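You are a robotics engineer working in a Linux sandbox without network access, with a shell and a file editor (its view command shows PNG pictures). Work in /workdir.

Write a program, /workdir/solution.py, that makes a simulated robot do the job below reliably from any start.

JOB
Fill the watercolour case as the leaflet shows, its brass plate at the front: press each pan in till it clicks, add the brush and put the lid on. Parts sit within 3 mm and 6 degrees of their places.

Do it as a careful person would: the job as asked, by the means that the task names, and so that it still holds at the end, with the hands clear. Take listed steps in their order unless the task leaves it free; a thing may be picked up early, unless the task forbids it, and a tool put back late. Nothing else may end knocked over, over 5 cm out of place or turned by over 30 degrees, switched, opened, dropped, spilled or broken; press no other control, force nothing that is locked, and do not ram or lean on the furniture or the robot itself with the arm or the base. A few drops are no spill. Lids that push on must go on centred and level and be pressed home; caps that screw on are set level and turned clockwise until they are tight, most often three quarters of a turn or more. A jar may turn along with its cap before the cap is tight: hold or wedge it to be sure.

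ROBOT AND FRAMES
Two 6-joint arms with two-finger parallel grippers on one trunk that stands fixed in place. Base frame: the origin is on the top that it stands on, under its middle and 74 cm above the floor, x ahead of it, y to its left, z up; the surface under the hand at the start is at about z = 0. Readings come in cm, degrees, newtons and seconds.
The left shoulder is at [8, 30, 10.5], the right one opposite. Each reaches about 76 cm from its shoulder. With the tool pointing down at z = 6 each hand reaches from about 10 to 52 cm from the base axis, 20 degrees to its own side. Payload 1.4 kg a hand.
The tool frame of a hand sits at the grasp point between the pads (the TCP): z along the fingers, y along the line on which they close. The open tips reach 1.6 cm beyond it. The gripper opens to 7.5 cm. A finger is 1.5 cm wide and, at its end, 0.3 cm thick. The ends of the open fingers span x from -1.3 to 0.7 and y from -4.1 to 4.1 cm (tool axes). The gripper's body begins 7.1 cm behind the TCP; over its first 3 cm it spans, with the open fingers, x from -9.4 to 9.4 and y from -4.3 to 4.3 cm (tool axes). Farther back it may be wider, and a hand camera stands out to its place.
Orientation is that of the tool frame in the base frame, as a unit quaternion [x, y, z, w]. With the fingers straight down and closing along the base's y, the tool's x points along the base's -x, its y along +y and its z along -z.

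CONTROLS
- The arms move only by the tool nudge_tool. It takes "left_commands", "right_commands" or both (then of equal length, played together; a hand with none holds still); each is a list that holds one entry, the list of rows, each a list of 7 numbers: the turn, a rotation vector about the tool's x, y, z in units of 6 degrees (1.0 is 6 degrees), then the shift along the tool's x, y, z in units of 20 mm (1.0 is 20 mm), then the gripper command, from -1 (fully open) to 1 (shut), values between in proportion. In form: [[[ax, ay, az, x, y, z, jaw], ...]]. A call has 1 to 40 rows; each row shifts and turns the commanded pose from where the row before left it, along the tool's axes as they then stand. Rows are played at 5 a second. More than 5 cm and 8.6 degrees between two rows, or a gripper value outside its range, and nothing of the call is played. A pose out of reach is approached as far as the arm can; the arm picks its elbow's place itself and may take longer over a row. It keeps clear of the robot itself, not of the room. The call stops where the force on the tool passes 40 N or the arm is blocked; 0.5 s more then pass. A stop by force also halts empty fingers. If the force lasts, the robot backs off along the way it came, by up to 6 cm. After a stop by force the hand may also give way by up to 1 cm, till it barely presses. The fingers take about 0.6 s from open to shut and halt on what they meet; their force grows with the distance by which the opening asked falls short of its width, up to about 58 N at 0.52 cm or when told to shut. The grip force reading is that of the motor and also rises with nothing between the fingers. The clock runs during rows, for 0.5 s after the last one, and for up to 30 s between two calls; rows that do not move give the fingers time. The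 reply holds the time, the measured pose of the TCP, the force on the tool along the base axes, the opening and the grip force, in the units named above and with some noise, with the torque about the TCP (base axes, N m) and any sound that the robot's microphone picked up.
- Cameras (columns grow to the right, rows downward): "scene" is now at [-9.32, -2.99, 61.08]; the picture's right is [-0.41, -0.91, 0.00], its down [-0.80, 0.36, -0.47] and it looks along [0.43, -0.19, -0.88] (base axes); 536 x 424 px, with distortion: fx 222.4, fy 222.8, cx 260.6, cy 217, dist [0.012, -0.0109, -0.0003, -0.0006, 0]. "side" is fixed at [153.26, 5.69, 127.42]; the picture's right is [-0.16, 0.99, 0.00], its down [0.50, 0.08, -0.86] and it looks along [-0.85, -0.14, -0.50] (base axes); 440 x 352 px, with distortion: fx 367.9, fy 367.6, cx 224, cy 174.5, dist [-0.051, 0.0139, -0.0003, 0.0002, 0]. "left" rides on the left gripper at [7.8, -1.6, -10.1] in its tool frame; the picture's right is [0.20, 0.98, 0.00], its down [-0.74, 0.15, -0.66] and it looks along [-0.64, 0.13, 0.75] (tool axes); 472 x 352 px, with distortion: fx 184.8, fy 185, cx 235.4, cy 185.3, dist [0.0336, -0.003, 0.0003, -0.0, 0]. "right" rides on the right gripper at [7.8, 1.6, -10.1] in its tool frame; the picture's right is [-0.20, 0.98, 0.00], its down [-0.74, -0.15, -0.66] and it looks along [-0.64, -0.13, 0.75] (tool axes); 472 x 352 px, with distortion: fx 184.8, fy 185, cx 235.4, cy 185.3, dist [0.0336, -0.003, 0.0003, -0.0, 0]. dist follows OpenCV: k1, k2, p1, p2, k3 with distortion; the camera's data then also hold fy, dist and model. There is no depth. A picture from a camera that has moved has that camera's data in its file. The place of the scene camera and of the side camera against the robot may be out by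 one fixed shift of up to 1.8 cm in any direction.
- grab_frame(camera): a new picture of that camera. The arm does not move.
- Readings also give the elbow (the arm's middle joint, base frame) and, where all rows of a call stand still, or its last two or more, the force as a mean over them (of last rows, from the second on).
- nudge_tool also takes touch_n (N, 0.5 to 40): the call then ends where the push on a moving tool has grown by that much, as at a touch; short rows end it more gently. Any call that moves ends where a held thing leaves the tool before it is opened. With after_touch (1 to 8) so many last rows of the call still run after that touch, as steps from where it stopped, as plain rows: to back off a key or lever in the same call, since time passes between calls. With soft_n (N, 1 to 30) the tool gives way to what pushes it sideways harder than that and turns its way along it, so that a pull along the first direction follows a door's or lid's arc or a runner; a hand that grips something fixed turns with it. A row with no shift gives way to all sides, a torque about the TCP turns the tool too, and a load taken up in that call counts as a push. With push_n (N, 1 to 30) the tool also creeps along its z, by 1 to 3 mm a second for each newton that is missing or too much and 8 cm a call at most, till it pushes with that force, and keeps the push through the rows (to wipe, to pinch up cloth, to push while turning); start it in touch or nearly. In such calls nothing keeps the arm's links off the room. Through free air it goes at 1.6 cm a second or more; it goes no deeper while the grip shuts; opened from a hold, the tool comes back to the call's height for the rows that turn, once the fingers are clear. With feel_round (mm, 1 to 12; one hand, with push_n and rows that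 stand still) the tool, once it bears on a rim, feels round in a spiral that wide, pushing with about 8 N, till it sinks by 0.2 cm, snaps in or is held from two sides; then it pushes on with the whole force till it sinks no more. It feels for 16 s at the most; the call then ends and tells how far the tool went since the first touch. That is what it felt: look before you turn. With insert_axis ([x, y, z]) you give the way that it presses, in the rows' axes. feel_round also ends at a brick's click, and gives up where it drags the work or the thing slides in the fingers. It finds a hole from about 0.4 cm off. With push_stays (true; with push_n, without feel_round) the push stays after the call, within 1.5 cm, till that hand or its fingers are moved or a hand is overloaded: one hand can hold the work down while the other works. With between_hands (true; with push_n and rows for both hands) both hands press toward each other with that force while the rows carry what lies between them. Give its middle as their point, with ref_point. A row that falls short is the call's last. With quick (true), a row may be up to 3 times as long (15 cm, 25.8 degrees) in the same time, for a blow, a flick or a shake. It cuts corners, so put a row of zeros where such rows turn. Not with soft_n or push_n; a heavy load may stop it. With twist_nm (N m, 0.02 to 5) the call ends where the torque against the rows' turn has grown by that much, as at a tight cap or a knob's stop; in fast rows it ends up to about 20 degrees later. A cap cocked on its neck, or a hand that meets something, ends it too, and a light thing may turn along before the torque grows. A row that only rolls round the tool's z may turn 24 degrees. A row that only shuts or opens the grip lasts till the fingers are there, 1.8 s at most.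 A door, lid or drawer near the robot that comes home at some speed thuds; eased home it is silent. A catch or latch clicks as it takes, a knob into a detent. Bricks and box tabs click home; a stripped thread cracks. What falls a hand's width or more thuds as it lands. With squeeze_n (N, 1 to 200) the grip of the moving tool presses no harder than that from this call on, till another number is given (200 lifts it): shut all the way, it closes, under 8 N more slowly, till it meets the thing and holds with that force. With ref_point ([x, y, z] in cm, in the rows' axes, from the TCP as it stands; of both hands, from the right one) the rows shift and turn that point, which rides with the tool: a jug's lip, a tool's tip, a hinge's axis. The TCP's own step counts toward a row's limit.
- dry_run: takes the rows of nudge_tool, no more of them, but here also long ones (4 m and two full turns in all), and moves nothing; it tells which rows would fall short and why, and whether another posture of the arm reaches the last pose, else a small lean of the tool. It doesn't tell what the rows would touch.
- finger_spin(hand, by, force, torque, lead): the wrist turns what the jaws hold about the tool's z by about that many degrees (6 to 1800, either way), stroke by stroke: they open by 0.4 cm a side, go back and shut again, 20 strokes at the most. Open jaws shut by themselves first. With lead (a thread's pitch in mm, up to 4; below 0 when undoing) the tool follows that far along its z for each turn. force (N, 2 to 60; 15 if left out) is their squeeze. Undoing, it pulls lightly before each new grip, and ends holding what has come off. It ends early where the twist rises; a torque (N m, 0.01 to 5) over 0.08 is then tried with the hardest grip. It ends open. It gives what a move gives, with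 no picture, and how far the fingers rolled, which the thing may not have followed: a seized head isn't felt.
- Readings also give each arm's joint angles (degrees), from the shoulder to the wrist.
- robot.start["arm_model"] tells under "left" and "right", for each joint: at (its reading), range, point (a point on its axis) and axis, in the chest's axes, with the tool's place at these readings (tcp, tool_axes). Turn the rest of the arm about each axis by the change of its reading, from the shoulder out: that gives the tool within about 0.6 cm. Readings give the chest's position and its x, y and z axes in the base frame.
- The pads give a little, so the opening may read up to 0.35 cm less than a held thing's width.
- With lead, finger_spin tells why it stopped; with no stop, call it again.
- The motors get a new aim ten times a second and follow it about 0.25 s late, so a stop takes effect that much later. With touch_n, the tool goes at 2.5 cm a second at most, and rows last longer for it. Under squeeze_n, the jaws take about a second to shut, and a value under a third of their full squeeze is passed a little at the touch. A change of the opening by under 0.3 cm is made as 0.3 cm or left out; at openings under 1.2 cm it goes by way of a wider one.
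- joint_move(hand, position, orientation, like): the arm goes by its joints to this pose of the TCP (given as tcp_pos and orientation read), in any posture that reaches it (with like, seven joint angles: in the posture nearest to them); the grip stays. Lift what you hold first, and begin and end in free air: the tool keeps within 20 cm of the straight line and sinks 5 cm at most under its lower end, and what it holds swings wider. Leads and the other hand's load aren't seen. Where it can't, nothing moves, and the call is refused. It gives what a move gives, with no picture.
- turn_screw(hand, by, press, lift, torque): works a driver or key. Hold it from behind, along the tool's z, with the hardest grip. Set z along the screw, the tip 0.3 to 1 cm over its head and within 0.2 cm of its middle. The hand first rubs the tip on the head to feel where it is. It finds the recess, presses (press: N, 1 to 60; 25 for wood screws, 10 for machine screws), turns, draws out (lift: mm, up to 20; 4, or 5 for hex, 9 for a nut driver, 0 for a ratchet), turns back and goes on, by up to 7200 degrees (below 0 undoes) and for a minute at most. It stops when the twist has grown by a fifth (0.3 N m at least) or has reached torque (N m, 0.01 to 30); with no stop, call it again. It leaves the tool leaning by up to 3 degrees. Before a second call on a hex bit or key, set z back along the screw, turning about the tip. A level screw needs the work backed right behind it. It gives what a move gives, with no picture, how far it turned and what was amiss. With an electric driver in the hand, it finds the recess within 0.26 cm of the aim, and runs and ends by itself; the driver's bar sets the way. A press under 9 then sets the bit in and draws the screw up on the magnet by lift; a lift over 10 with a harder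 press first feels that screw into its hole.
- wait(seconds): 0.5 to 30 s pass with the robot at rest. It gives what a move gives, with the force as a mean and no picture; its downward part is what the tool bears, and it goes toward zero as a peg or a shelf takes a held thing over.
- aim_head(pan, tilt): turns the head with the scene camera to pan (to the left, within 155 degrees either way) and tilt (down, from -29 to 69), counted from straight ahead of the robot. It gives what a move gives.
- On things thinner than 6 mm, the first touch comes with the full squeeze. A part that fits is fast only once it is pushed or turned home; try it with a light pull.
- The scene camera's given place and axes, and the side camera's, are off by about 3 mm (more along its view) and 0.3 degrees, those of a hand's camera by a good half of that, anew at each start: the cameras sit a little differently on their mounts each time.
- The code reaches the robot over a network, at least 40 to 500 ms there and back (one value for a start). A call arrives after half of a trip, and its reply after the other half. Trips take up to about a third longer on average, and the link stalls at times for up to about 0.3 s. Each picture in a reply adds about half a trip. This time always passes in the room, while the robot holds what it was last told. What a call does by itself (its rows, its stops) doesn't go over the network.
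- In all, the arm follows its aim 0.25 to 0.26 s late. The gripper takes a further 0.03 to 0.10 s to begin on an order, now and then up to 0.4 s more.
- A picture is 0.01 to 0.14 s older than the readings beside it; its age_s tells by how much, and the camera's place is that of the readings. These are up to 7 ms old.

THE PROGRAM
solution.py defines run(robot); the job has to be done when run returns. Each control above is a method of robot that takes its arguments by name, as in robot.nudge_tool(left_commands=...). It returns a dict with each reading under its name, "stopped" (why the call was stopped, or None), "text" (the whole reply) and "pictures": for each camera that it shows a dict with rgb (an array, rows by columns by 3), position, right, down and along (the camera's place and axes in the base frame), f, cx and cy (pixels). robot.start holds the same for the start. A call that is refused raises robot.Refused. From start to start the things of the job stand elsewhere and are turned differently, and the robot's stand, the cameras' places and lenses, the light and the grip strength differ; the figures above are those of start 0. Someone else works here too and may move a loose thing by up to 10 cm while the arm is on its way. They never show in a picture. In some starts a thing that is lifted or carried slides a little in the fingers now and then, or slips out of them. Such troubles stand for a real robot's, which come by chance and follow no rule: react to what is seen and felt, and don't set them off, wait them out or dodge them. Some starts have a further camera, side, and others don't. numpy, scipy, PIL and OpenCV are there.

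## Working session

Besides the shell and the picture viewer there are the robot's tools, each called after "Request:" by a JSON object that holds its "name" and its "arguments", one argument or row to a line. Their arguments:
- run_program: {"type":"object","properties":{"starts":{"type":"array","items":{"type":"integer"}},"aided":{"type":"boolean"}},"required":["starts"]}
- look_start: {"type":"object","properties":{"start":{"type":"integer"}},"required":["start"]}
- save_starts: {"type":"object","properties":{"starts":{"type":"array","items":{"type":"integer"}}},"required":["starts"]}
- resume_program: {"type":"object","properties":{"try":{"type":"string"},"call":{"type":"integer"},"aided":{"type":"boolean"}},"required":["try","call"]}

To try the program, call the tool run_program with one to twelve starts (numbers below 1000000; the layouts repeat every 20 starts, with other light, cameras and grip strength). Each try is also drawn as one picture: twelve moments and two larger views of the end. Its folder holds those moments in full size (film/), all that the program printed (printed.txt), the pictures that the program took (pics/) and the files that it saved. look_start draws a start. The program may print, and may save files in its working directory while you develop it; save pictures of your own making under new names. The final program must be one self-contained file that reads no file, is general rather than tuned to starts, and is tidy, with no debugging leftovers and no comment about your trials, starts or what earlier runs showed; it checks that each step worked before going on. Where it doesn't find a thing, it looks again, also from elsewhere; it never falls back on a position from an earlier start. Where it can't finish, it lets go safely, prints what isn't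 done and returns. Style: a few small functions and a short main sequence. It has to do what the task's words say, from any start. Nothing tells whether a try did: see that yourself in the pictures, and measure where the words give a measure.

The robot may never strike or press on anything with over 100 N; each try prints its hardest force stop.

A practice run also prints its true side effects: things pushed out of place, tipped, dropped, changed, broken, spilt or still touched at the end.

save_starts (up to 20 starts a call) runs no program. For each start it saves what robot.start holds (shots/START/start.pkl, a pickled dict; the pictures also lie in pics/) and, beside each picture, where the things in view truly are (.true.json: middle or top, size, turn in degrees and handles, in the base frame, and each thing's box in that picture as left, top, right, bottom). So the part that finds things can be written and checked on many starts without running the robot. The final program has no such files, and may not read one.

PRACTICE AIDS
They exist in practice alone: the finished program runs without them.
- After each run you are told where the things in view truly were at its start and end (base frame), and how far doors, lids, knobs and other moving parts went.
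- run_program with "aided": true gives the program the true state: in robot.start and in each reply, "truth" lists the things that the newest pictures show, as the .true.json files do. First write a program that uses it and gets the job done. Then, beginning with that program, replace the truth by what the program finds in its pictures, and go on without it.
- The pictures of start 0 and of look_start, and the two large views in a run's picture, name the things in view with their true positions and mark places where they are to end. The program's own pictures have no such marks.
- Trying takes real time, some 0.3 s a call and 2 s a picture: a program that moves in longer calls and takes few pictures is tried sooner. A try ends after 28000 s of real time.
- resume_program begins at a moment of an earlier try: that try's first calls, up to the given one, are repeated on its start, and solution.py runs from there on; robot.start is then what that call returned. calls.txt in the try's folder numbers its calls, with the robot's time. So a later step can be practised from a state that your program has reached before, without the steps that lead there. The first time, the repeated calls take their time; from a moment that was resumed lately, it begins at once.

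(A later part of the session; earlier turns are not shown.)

Request:
{"name": "run_program", "arguments": {
  "starts": [42,46,49,52,54,57],
  "aided": true
}}

```text
start 42: the program ran to its end; ended at 333 s after 128 calls; force stops 0; side effects: none; picture: runs/023_start42/film.png
truly, at the start (base frame, cm): watercolour case middle [35.0, -15.5, 1.9], turned -92.0 degrees; round watercolour brush middle [32.1, -54.5, 2.2], turned -97.0 degrees; clear case lid middle [33.8, -41.9, 2.7], turned -7.0 degrees; teal watercolour pan middle [24.8, 24.2, 1.9], turned -88.0 degrees; red watercolour pan middle [25.1, 18.2, 1.9], turned -88.0 degrees; black watercolour pan middle [26.7, 12.2, 1.9], turned 154.0 degrees; yellow watercolour pan middle [27.6, 6.7, 1.9], turned 86.0 degrees; brown watercolour pan middle [33.3, 24.5, 1.9], turned -88.0 degrees; blue watercolour pan middle [33.6, 18.5, 1.9], turned -88.0 degrees; white watercolour pan middle [33.8, 12.5, 1.9], turned -88.0 degrees; purple watercolour pan middle [34.1, 6.5, 1.9], turned -88.0 degrees; orange watercolour pan middle [41.8, 24.9, 1.9], turned -88.0 degrees; grey watercolour pan middle [42.1, 18.9, 1.9], turned -88.0 degrees; green watercolour pan middle [42.3, 12.9, 1.9], turned -88.0 degrees; pink watercolour pan middle [42.6, 6.9, 1.9], turned -88.0 degrees; paint pan board middle [33.7, 15.5, 0.5], turned -88.0 degrees
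truly, at the end (base frame, cm): watercolour case middle [35.0, -15.5, 1.9], turned -92.0 degrees; round watercolour brush middle [32.1, -54.5, 2.2], turned -97.0 degrees; clear case lid middle [33.8, -41.9, 2.7], turned -7.0 degrees; teal watercolour pan middle [24.8, 24.2, 1.9], turned -88.0 degrees; red watercolour pan middle [25.1, 18.2, 1.9], turned -88.0 degrees; black watercolour pan middle [26.7, 12.2, 1.9], turned 154.0 degrees; yellow watercolour pan middle [27.0, 7.0, 2.4], turned 91.0 degrees; brown watercolour pan middle [33.3, 24.5, 1.9], turned -88.0 degrees; blue watercolour pan middle [33.6, 18.5, 1.9], turned -88.0 degrees; white watercolour pan middle [33.8, 12.5, 1.9], turned -88.0 degrees; purple watercolour pan middle [34.1, 6.5, 1.9], turned -88.0 degrees; orange watercolour pan middle [41.8, 24.9, 1.9], turned -88.0 degrees; grey watercolour pan middle [42.1, 18.9, 1.9], turned -88.0 degrees; green watercolour pan middle [42.3, 12.9, 1.9], turned -88.0 degrees; pink watercolour pan middle [42.6, 6.9, 1.9], turned -88.0 degrees; lid rest board middle [33.4, -44.7, 1.1], turned -97.0 degrees
Mishap: injected drop.
Mishap: the yellow pan is not where it was.
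Mishap: the yellow pan is not where it was.
Mishap: the yellow pan is not where it was.
Mishap: the yellow pan is not where it was.
Mishap: the yellow pan is not where it was.
Mishap: the yellow pan is not where it was.
Mishap: the yellow pan is not where it was.
Not done: the white pan, the yellow pan, the orange pan, the red pan, the pink pan, the purple pan, the blue pan, the teal pan, the green pan, the brown pan, the grey pan, the black pan, the brush, the lid, because the yellow pan is not where it was.

start 46: the program ran to its end; ended at 1211 s after 696 calls; force stops 0; side effects: none; picture: runs/023_start46/film.png
truly, at the start (base frame, cm): watercolour case middle [30.0, -18.3, 1.9], turned -90.0 degrees; round watercolour brush middle [25.5, -56.0, 2.2], turned -95.0 degrees; clear case lid middle [26.7, -43.4, 2.7], turned -5.0 degrees; teal watercolour pan middle [21.4, 19.5, 1.9], turned -91.0 degrees; red watercolour pan middle [21.2, 13.5, 1.9], turned -91.0 degrees; black watercolour pan middle [21.1, 7.5, 1.9], turned -91.0 degrees; yellow watercolour pan middle [20.9, 1.5, 1.9], turned -91.0 degrees; brown watercolour pan middle [28.9, 20.2, 1.9], turned 0.0 degrees; blue watercolour pan middle [29.7, 13.3, 1.9], turned -91.0 degrees; white watercolour pan middle [29.6, 7.3, 1.9], turned -91.0 degrees; purple watercolour pan middle [29.4, 1.3, 1.9], turned -91.0 degrees; orange watercolour pan middle [38.4, 19.1, 1.9], turned -91.0 degrees; grey watercolour pan middle [39.4, 12.4, 1.9], turned 98.0 degrees; green watercolour pan middle [38.1, 7.1, 1.9], turned -91.0 degrees; pink watercolour pan middle [37.9, 1.1, 1.9], turned -91.0 degrees; watercolour case leaflet middle [56.9, -15.6, 13.3], turned -90.0 degrees
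truly, at the end (base frame, cm): watercolour case middle [30.0, -18.6, 1.9], turned -90.0 degrees; round watercolour brush middle [30.1, -18.5, 2.7], turned -180.0 degrees; clear case lid middle [30.2, -18.6, 5.0], turned 90.0 degrees; teal watercolour pan middle [26.2, -12.9, 2.2], turned 90.0 degrees; red watercolour pan middle [33.9, -20.4, 2.2], turned -89.0 degrees; black watercolour pan middle [26.4, -28.1, 2.2], turned -89.0 degrees; yellow watercolour pan middle [33.8, -12.8, 2.2], turned -90.0 degrees; brown watercolour pan middle [26.3, -20.5, 2.2], turned -89.0 degrees; blue watercolour pan middle [26.2, -9.1, 2.2], turned -90.0 degrees; white watercolour pan middle [33.8, -9.0, 2.2], turned -90.0 degrees; purple watercolour pan middle [34.0, -28.0, 2.2], turned -90.0 degrees; orange watercolour pan middle [33.9, -16.6, 2.2], turned -89.0 degrees; grey watercolour pan middle [26.3, -24.3, 2.2], turned 91.0 degrees; green watercolour pan middle [26.2, -16.7, 2.3], turned -89.0 degrees; pink watercolour pan middle [33.9, -24.2, 2.2], turned -89.0 degrees; lid rest board middle [26.5, -46.1, 1.1], turned -95.0 degrees
Mishap: the white pan did not click.
Mishap: injected drop.
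Mishap: injected drop.
Mishap: injected drop.
Mishap: injected drop.
Mishap: injected drop.
Done: the pans are clicked in, the brush is in and the lid is on.

start 49: the program ran to its end; ended at 1022 s after 674 calls; force stops 0; side effects: none; picture: runs/023_start49/film.png
truly, at the start (base frame, cm): watercolour case middle [29.1, -19.9, 1.9], turned -98.0 degrees; round watercolour brush middle [23.2, -59.6, 2.2], turned -102.0 degrees; clear case lid middle [25.1, -48.6, 2.7], turned -10.0 degrees; teal watercolour pan middle [22.0, 17.5, 1.9], turned -90.0 degrees; red watercolour pan middle [22.0, 11.5, 1.9], turned -90.0 degrees; black watercolour pan middle [22.0, 5.5, 1.9], turned -90.0 degrees; yellow watercolour pan middle [23.3, -0.9, 1.9], turned -10.0 degrees; brown watercolour pan middle [30.5, 17.5, 1.9], turned -90.0 degrees; blue watercolour pan middle [30.5, 11.5, 1.9], turned -90.0 degrees; white watercolour pan middle [31.3, 5.6, 1.9], turned 39.0 degrees; purple watercolour pan middle [30.5, -0.5, 1.9], turned -90.0 degrees; orange watercolour pan middle [39.0, 17.5, 1.9], turned -90.0 degrees; grey watercolour pan middle [39.0, 11.5, 1.9], turned -90.0 degrees; green watercolour pan middle [39.0, 5.5, 1.9], turned -90.0 degrees; pink watercolour pan middle [40.2, -1.9, 1.9], turned -29.0 degrees; watercolour case leaflet middle [55.9, -19.4, 13.3], turned -90.0 degrees
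truly, at the end (base frame, cm): watercolour case middle [29.1, -19.9, 1.9], turned -98.0 degrees; round watercolour brush middle [29.2, -19.9, 2.7], turned 172.0 degrees; clear case lid middle [29.3, -20.0, 5.0], turned 82.0 degrees; teal watercolour pan middle [26.2, -13.8, 2.2], turned -98.0 degrees; red watercolour pan middle [32.7, -22.4, 2.2], turned -98.0 degrees; black watercolour pan middle [24.2, -28.8, 2.2], turned -98.0 degrees; yellow watercolour pan middle [33.8, -14.8, 2.2], turned -98.0 degrees; brown watercolour pan middle [25.2, -21.3, 2.2], turned -98.0 degrees; blue watercolour pan middle [26.8, -10.0, 2.2], turned -98.0 degrees; white watercolour pan middle [34.3, -11.1, 2.2], turned 82.0 degrees; purple watercolour pan middle [31.7, -29.9, 2.2], turned -98.0 degrees; orange watercolour pan middle [33.2, -18.6, 2.2], turned -98.0 degrees; grey watercolour pan middle [24.7, -25.1, 2.2], turned -98.0 degrees; green watercolour pan middle [25.7, -17.5, 2.2], turned -97.0 degrees; pink watercolour pan middle [32.2, -26.1, 2.2], turned -98.0 degrees; lid rest board middle [25.1, -50.0, 1.1], turned -102.0 degrees
Mishap: injected drop.
Mishap: the yellow pan is not where it was.
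Mishap: the fingers did not close on it.
Mishap: the yellow pan is not where it was.
Mishap: the yellow pan is not where it was.
Mishap: the yellow pan is not where it was.
Mishap: the yellow pan is not where it was.
Mishap: the purple pan is not where it was.
Mishap: the red pan did not click.
Mishap: injected drop.
Mishap: injected drop.
Mishap: injected drop.
Done: the pans are clicked in, the brush is in and the lid is on.

start 52: the program ran to its end; ended at 614 s after 408 calls; force stops 1, the hardest at 40 N; side effects: none; picture: runs/023_start52/film.png
truly, at the start (base frame, cm): watercolour case middle [28.8, -27.9, 1.9], turned 10.0 degrees; round watercolour brush middle [35.3, -67.1, 2.2], turned -83.0 degrees; clear case lid middle [33.7, -54.6, 2.7], turned 7.0 degrees; teal watercolour pan middle [24.9, 11.3, 1.9], turned -87.0 degrees; red watercolour pan middle [26.8, 5.2, 1.9], turned 25.0 degrees; black watercolour pan middle [25.5, -0.7, 1.9], turned -87.0 degrees; yellow watercolour pan middle [25.9, -6.7, 1.9], turned -87.0 degrees; brown watercolour pan middle [33.4, 11.7, 1.9], turned -87.0 degrees; blue watercolour pan middle [33.7, 5.8, 1.9], turned -87.0 degrees; white watercolour pan middle [34.0, -0.2, 1.9], turned -87.0 degrees; purple watercolour pan middle [34.4, -6.2, 1.9], turned -87.0 degrees; orange watercolour pan middle [42.3, 13.9, 1.9], turned -96.0 degrees; grey watercolour pan middle [42.2, 6.2, 1.9], turned -87.0 degrees; green watercolour pan middle [42.5, 0.2, 1.9], turned -87.0 degrees; pink watercolour pan middle [42.8, -5.8, 1.9], turned -87.0 degrees; watercolour case leaflet middle [61.7, -23.5, 13.3], turned -88.0 degrees
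truly, at the end (base frame, cm): watercolour case middle [36.5, -29.3, 1.9], turned -102.0 degrees; round watercolour brush middle [35.3, -67.1, 2.2], turned -83.0 degrees; clear case lid middle [33.7, -54.6, 2.7], turned 7.0 degrees; teal watercolour pan middle [24.9, 11.3, 1.9], turned -87.0 degrees; red watercolour pan middle [26.8, 5.2, 1.9], turned 25.0 degrees; black watercolour pan middle [25.6, -0.7, 1.9], turned -87.0 degrees; yellow watercolour pan middle [41.5, -24.6, 2.3], turned -101.0 degrees; brown watercolour pan middle [33.4, 11.7, 1.9], turned -87.0 degrees; blue watercolour pan middle [33.7, 5.8, 1.9], turned -87.0 degrees; white watercolour pan middle [42.2, -20.8, 2.3], turned 78.0 degrees; purple watercolour pan middle [34.4, -6.2, 1.9], turned -87.0 degrees; orange watercolour pan middle [42.3, 13.9, 1.9], turned -96.0 degrees; grey watercolour pan middle [42.2, 6.2, 1.9], turned -87.0 degrees; green watercolour pan middle [42.5, 0.2, 1.9], turned -87.0 degrees; pink watercolour pan middle [42.9, -5.8, 1.9], turned -87.0 degrees; lid rest board middle [34.1, -57.4, 1.1], turned -83.0 degrees
Mishap: the case is not where it was.
Mishap: injected drop.
Mishap: the white pan did not click.
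Mishap: the white pan did not click.
Mishap: the white pan did not click.
Mishap: the white pan did not click.
Mishap: the white pan did not click.
Mishap: the white pan did not click.
Mishap: stopped in row 4 (right hand): the force on the tool passed its limit at 40 N (the readings are from after the stop); the commanded pose is now the measured one.
Not done: the white pan, the orange pan, the red pan, the pink pan, the purple pan, the blue pan, the teal pan, the green pan, the brown pan, the grey pan, the black pan, the brush, the lid, because stopped in row 4 (right hand): the force on the tool passed its limit at 40 N (the readings are from after the stop); the commanded pose is now the measured one.

start 54: the program ran to its end; ended at 1286 s after 758 calls; force stops 0; side effects: none; picture: runs/023_start54/film.png
truly, at the start (base frame, cm): watercolour case middle [25.7, -26.0, 1.9], turned -96.0 degrees; round watercolour brush middle [19.3, -64.0, 2.2], turned -94.0 degrees; clear case lid middle [20.2, -51.3, 2.7], turned -4.0 degrees; teal watercolour pan middle [16.0, 12.7, 1.9], turned -88.0 degrees; red watercolour pan middle [16.2, 6.7, 1.9], turned -88.0 degrees; black watercolour pan middle [16.4, 0.7, 1.9], turned -88.0 degrees; yellow watercolour pan middle [16.7, -5.3, 1.9], turned -88.0 degrees; brown watercolour pan middle [24.5, 13.0, 1.9], turned -88.0 degrees; blue watercolour pan middle [23.8, 6.2, 1.9], turned 1.0 degrees; white watercolour pan middle [24.9, 1.1, 1.9], turned -88.0 degrees; purple watercolour pan middle [25.2, -4.9, 1.9], turned -88.0 degrees; orange watercolour pan middle [32.9, 13.4, 1.9], turned -88.0 degrees; grey watercolour pan middle [33.2, 7.4, 1.9], turned -88.0 degrees; green watercolour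 pan middle [33.4, 1.4, 1.9], turned -88.0 degrees; pink watercolour pan middle [33.7, -4.6, 1.9], turned -88.0 degrees; watercolour case leaflet middle [51.4, -23.4, 13.3], turned -88.0 degrees
truly, at the end (base frame, cm): watercolour case middle [27.8, -26.5, 1.9], turned -89.0 degrees; round watercolour brush middle [27.8, -26.4, 2.7], turned -179.0 degrees; clear case lid middle [28.0, -26.6, 5.7], turned 91.0 degrees; teal watercolour pan middle [24.0, -20.9, 2.2], turned -89.0 degrees; red watercolour pan middle [31.8, -28.3, 2.2], turned -89.0 degrees; black watercolour pan middle [24.3, -36.1, 2.2], turned -89.0 degrees; yellow watercolour pan middle [31.6, -20.7, 2.2], turned -89.0 degrees; brown watercolour pan middle [24.2, -28.5, 2.2], turned -89.0 degrees; blue watercolour pan middle [23.9, -17.1, 2.2], turned 92.0 degrees; white watercolour pan middle [31.5, -16.9, 2.2], turned -89.0 degrees; purple watercolour pan middle [31.9, -35.9, 2.2], turned -89.0 degrees; orange watercolour pan middle [31.9, -23.3, 3.2], turned 76.0 degrees; grey watercolour pan middle [24.2, -32.3, 2.2], turned -89.0 degrees; green watercolour pan middle [24.1, -24.7, 2.2], turned -89.0 degrees; pink watercolour pan middle [31.8, -32.1, 2.2], turned -89.0 degrees; lid rest board middle [20.0, -54.1, 1.1], turned -94.0 degrees
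Mishap: the orange pan did not click.
Mishap: injected drop.
Mishap: injected drop.
Mishap: stopped in row 3 (right hand): the arm was blocked; the commanded pose is now the measured one.
Mishap: injected drop.
Mishap: stopped in row 6 (right hand): the held thing left the tool; the commanded pose is now the measured one.
Mishap: the lid is not home.
Mishap: the lid is not home.
Mishap: the lid is not home.
Mishap: the lid is not home.
Mishap: the lid is not home.
Mishap: the lid is not home.
Mishap: the lid is not home.
Not done: the lid, because the lid is not home.

start 57: the program ran to its end; ended at 925 s after 595 calls; force stops 0; side effects: none; picture: runs/023_start57/film.png
truly, at the start (base frame, cm): watercolour case middle [29.4, -26.9, 1.9], turned 178.0 degrees; round watercolour brush middle [31.0, -62.7, 2.2], turned -101.0 degrees; clear case lid middle [33.5, -50.3, 2.7], turned -11.0 degrees; teal watercolour pan middle [25.6, 13.1, 1.9], turned -90.0 degrees; red watercolour pan middle [25.7, 7.1, 1.9], turned -90.0 degrees; black watercolour pan middle [25.7, 1.1, 1.9], turned -90.0 degrees; yellow watercolour pan middle [26.9, -6.0, 1.9], turned 51.0 degrees; brown watercolour pan middle [34.1, 13.1, 1.9], turned -90.0 degrees; blue watercolour pan middle [34.2, 7.1, 1.9], turned -90.0 degrees; white watercolour pan middle [34.2, 1.1, 1.9], turned -90.0 degrees; purple watercolour pan middle [35.6, -4.6, 1.9], turned 94.0 degrees; orange watercolour pan middle [40.8, 14.5, 1.9], turned -96.0 degrees; grey watercolour pan middle [42.7, 7.2, 1.9], turned -90.0 degrees; green watercolour pan middle [42.7, 1.2, 1.9], turned -90.0 degrees; pink watercolour pan middle [42.7, -4.8, 1.9], turned -90.0 degrees; paint pan board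 middle [34.2, 4.1, 0.5], turned -90.0 degrees
truly, at the end (base frame, cm): watercolour case middle [28.9, -23.9, 1.9], turned -90.0 degrees; round watercolour brush middle [29.1, -23.8, 2.7], turned -179.0 degrees; clear case lid middle [29.0, -23.9, 5.0], turned 90.0 degrees; teal watercolour pan middle [25.2, -18.2, 2.2], turned -90.0 degrees; red watercolour pan middle [32.8, -25.7, 2.2], turned 90.0 degrees; black watercolour pan middle [25.3, -33.4, 2.2], turned -90.0 degrees; yellow watercolour pan middle [32.8, -18.1, 2.2], turned 91.0 degrees; brown watercolour pan middle [25.2, -25.8, 2.2], turned -89.0 degrees; blue watercolour pan middle [25.1, -14.4, 2.2], turned -90.0 degrees; white watercolour pan middle [32.7, -14.3, 2.2], turned -90.0 degrees; purple watercolour pan middle [32.9, -33.3, 2.2], turned 91.0 degrees; orange watercolour pan middle [32.8, -21.9, 2.2], turned -90.0 degrees; grey watercolour pan middle [25.3, -29.6, 2.2], turned -90.0 degrees; green watercolour pan middle [25.2, -22.0, 2.2], turned -90.0 degrees; pink watercolour pan middle [32.9, -29.5, 2.2], turned -89.0 degrees; lid rest board middle [32.9, -53.0, 1.1], turned -101.0 degrees
Mishap: the orange pan did not click.
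Mishap: injected drop.
Mishap: injected drop.
Mishap: the blue pan is not where it was.
Mishap: injected drop.
Mishap: injected drop.
Done: the pans are clicked in, the brush is in and the lid is on.
```

```bash
cd /workdir && grep -nE "pop|INJECT|TROUBLE add|^# > add_|truth add_pan green" runs/023_start46/trace.txt | cut -c1-150 | sed 's/array//' | tail -24; grep -h '"green watercolour pan"' -A0 runs/023_start46/printed.txt | head -1; echo; grep -E "pop|snap|INJECT|TROUBLE add|^# > add_|truth (fit_in|press)" runs/023_start52/trace.txt | cut -c1-150 | sed 's/array//' | head -24
```

```text
711:# > add_pan 294 red
800:# > add_pan 335 green
834:    # INJECT drop green w [36.44 -2.58 8.10 | -91.5 t158.0] ([35.9, -3.3, 1.5], -130.0, 90) rel (([-15. ,   5.9,   1.5]), -40.0, 90)
837:  # TROUBLE add_pan injected drop
838:  # truth add_pan green w ([35.9, -3.3, 1.5], -130.0, 90) rel (([-15. ,   5.9,   1.5]), -40.0, 90)
841:# > add_pan 354 green
946:# truth add_pan green w ([26.2, -16.4, 2.2], -90.0, 0) rel (([-1.9, -3.8,  2.2]), 0.0, 0)
947:# > add_pan 402 blue
978:    # INJECT drop blue w [29.38 -1.65 10.69 | -110.4 t99.7] ([28.0, 1.1, 1.9], -85.0, 0) rel (([-19.4,  -2. ,   1.9]), 5.0, 0)
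981:  # TROUBLE add_pan injected drop
985:# > add_pan 420 blue
986:421 t742.4 right n24  p[25.49, -52.33, 10.73] F[-2.4, 2.0, -1.0] g1.2 ['heard: pop']
1043:# > add_pan 446 teal
1072:    # INJECT drop teal w [28.39 7.01 10.52 | 179.1 t133.4] ([29.0, 1.7, 1.9], 39.0, 180) rel (([-20.3,  -1. ,   1.9]), 129.0, 180)
1075:  # TROUBLE add_pan injected drop
1079:# > add_pan 463 teal
1229:# > add_pan 524 black
1283:# > add_pan 548 grey
1368:# > add_pan 587 brown
1396:    # INJECT drop brown w [30.02 15.65 7.78 | 150.3 t174.7] ([30.3, 15.3, 1.9], -28.0, 0) rel (([-33.9,   0.3,   1.9]), 62.0, 0)
1399:  # TROUBLE add_pan injected drop
1403:# > add_pan 603 brown
1490:# > add_brush 643
1537:# > add_lid 666

# > add_pan 15 yellow
    # truth fit_in yellow w ([34.0, -21.9, 6.4], -95.0, 10) rel (([-6.84, -3.91,  6.4 ]), 7.0, 10)
  # TROUBLE add_pan the case is not where it was
# > add_pan 44 yellow
67 t109.0 right n4  p[41.66, -24.04, 3.58] F[-0.4, -0.7, 19.4] g4.29 ['heard: snap']
  # truth fit_in yellow w ([41.4, -24.6, 2.2], -102.0, 2) rel (([-5.73,  3.89,  2.2 ]), 0.0, 2)
# > add_pan 70 white
    # INJECT drop white w [40.50 -15.34 10.59 | -107.9 t113.3] ([44.2, -10.8, 1.4], 47.0, 168) rel (([-19.82,   3.76,   1.4 ]), 149.0, 168)
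    # truth fit_in white w ([44.2, -10.8, 1.4], 47.0, 168) rel (([-19.82,   3.76,   1.4 ]), 149.0, 168)
  # TROUBLE add_pan injected drop
# > add_pan 89 white
  # truth fit_in white w ([42.8, -20.6, 3.2], 80.0, 159) rel (([-9.94,  4.43,  3.2 ]), -178.0, 159)
  # truth fit_in white w ([42.3, -20.5, 2.7], 80.0, 157) rel (([-9.93,  3.92,  2.7 ]), -178.0, 157)
  # truth press_with_fingertips white w ([42.3, -20.6, 2.4], 78.0, 168) rel (([-9.83,  3.94,  2.4 ]), -180.0, 168)
  # TROUBLE add_pan the white pan did not click
# > add_pan 140 white
  # truth fit_in white w ([42.2, -20.9, 2.3], -102.0, 178) rel (([-9.52,  3.91,  2.3 ]), 0.0, 178)
  # truth press_with_fingertips white w ([42.2, -20.9, 2.2], -102.0, 180) rel (([-9.52,  3.91,  2.2 ]), 0.0, 180)
  # TROUBLE add_pan the white pan did not click
# > add_pan 180 white
  # truth fit_in white w ([42.5, -21.1, 2.7], 79.0, 177) rel (([-9.39,  4.24,  2.7 ]), -179.0, 177)
  # truth fit_in white w ([42.3, -21.1, 2.6], 79.0, 176) rel (([-9.35,  4.05,  2.6 ]), -179.0, 176)
  # truth press_with_fingertips white w ([42.3, -21.0, 2.5], 78.0, 180) rel (([-9.44,  4.02,  2.5 ]), -180.0, 180)
  # TROUBLE add_pan the white pan did not click
```

```bash
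cd /workdir && grep -nE "pop|snap|INJECT|TROUBLE add|^# > add_|truth (fit_in|press).*orange" runs/023_start54/trace.txt | cut -c1-150 | sed 's/array//' | head -30;  awk '/^# > add_pan/{n++} n==2||n==3' runs/023_start42/trace.txt | grep -v "miss\| right n\| left n" | awk '!/# fit/ || /q0\.[3-9]|q1/' | head -24 | cut -c1-150
```

```text
26:# > add_pan 17 yellow
75:40 t76.2 right n3  p[29.93, -20.61, 3.44] F[-1.4, -1.2, 18.8] g4.31 ['heard: snap']
85:# > add_pan 43 white
119:    # INJECT rim [-0.75  0.  ]
134:66 t119.6 right n4  p[30.3, -17.16, 3.39] F[-1.5, 0.3, 25.7] g4.31 ['heard: snap']
144:# > add_pan 69 orange
231:    # INJECT rim [0.6 0.6]
256:  # truth fit_in orange w ([31.1, -24.0, 2.8], 91.0, 1) rel (([-2.74,  3.25,  2.8 ]), -180.0, 1)
270:    # INJECT rim [0.6 0.6]
285:  # truth fit_in orange w ([30.9, -24.1, 3.7], 91.0, 2) rel (([-2.65,  3.05,  3.7 ]), -180.0, 2)
304:  # truth press_with_fingertips orange w ([31.0, -24.3, 2.9], 91.0, 20) rel (([-2.45,  3.14,  2.9 ]), -180.0, 20)
305:  # TROUBLE add_pan the orange pan did not click
308:# > add_pan 144 orange
379:167 t291.0 right n3  p[31.47, -25.01, 3.84] F[-2.9, 0.2, 18.1] g4.28 ['heard: snap']
383:  # truth fit_in orange w ([31.7, -24.8, 2.2], 91.0, 1) rel (([-1.93,  3.83,  2.2 ]), -180.0, 1)
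389:# > add_pan 170 purple
418:    # INJECT drop purple w [33.39 -25.35 10.43 | -91.5 t125.6] ([32.7, -24.1, 4.1], -74.0, 0) rel (([-2.62,  4.85,  4.1 ]), 15.0, 0)
421:  # TROUBLE add_pan injected drop
425:# > add_pan 187 purple
486:210 t365.2 right n3  p[31.59, -36.5, 3.82] F[-3.0, 2.0, 18.0] g4.28 ['heard: snap']
496:# > add_pan 213 pink
527:    # INJECT drop pink w [31.20 -32.29 10.44 | -81.3 t123.7] ([30.4, -29.5, 2.7], 32.0, 180) rel (([2.74, 2.45, 2.7 ]), 121.0, 180)
530:  # TROUBLE add_pan injected drop
534:# > add_pan 231 pink
566:  # TROUBLE add_pan stopped in row 3 (right hand): the arm was blocked; the commanded pose is now the measured one
569:# > add_pan 240 pink
618:260 t456.0 right n18  p[24.58, -6.34, 8.25] F[2.1, 1.7, 0.1] g4.31 ['heard: pop']
734:303 t533.6 right n3  p[31.59, -32.35, 3.75] F[-0.7, 3.2, 19.6] g4.28 ['heard: snap']
744:# > add_pan 306 red
798:332 t582.7 right n3  p[31.53, -28.65, 3.39] F[1.8, 0.8, 20.2] g4.31 ['heard: snap']
# > add_pan 29 yellow
  # find_case [34.45 -15.06 0.04 | -92.5 t0.4]
  # look 33 right [38.36 -9.92 11.70 | -148.0 t179.7] off [ 0.64  1.81 -1.77  3.67  1.46 -0.05]
  # fit 4 q0.71 [34.09 -16.03 2.53 | -1.4 t173.9] d [0.13 6.11 1.36 0.08 0.7  0.77]
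  # fit 4 q0.76 [34.10 -16.08 2.50 | -1.4 t173.6] d [0.1  0.27 0.07 0.   0.05 0.03]
  # fit 4 q0.88 [37.47 -10.07 3.03 | 72.8 t154.0] d [  0.56 -26.01 -11.75   0.11  -0.31   0.27]
  # fit 4 q0.95 [37.45 -10.07 3.14 | 74.8 t151.4] d [ 2.22 -2.29 -1.63 -0.04 -0.02 -0.09]
  # > bring_pan_near 33 yellow
    # > drag_pan 33 yellow [-1.31 0.00 0.18 | 180.0 t55.0]
      # > approach_pan 33 yellow [-1.31 0.00 0.18 | 180.0 t55.0] 2
        # look 35 right [37.25 -11.40 7.17 | -112.1 t153.0] off [ 0.64  1.81 -1.77  3.67  1.46 -0.05]
        # fit 4 q0.83 [37.60 -10.14 3.88 | 76.9 t147.5] d [ 2.23 -3.49 -1.3  -0.38  0.08 -0.65]
        # fit 4 q0.85 [37.54 -10.19 3.95 | 77.9 t147.8] d [ 0.16  0.39 -0.97 -0.09 -0.05 -0.02]
        # look 37 right [37.31 -11.41 6.92 | -111.6 t154.1] off [ 0.64  1.81 -1.77  3.67  1.46 -0.05]
        # fit 4 q0.78 [37.22 -10.28 4.05 | 78.0 t148.1] d [-0.03  0.27 -0.11 -0.18 -0.3   0.05]
        # look 39 right [36.95 -11.38 5.98 | -111.6 t154.1] off [ 0.64  1.81 -1.77  3.67  1.46 -0.05]
        # fit 4 q0.81 [37.45 -9.97 3.78 | 77.4 t148.1] d [0.1  0.07 0.43 0.44 0.17 0.02]
      # < approach_pan [37.45 -9.97 3.78 | 77.4 t148.1]
  # truth bring_pan_near yellow w ([37.9, -9.6, 2.7], -107.0, 176) rel (array([-6.  ,  2.69,  2.7 ]), -15.0, 176)
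  # find_case [34.48 -15.08 -0.00 | -92.6 t0.4]
  # look 45 right [37.64 -10.00 11.74 | -147.8 t179.3] off [ 0.64  1.81 -1.77  3.67  1.46 -0.05]
  # fit 4 q0.30 [32.35 11.73 3.23 | -86.0 t179.5] d [-0.53 -0.   -3.97 -0.13  0.11  0.07]
  # fit 4 q0.35 [32.41 12.03 3.00 | -86.4 t179.1] d [ 0.06 -0.78  0.37 -0.3  -0.08  0.23]
  # fit 4 q0.45 [33.76 -22.52 3.01 | -1.9 t169.3] d [-1.08 10.6   1.95  0.3   0.12  0.29]
```

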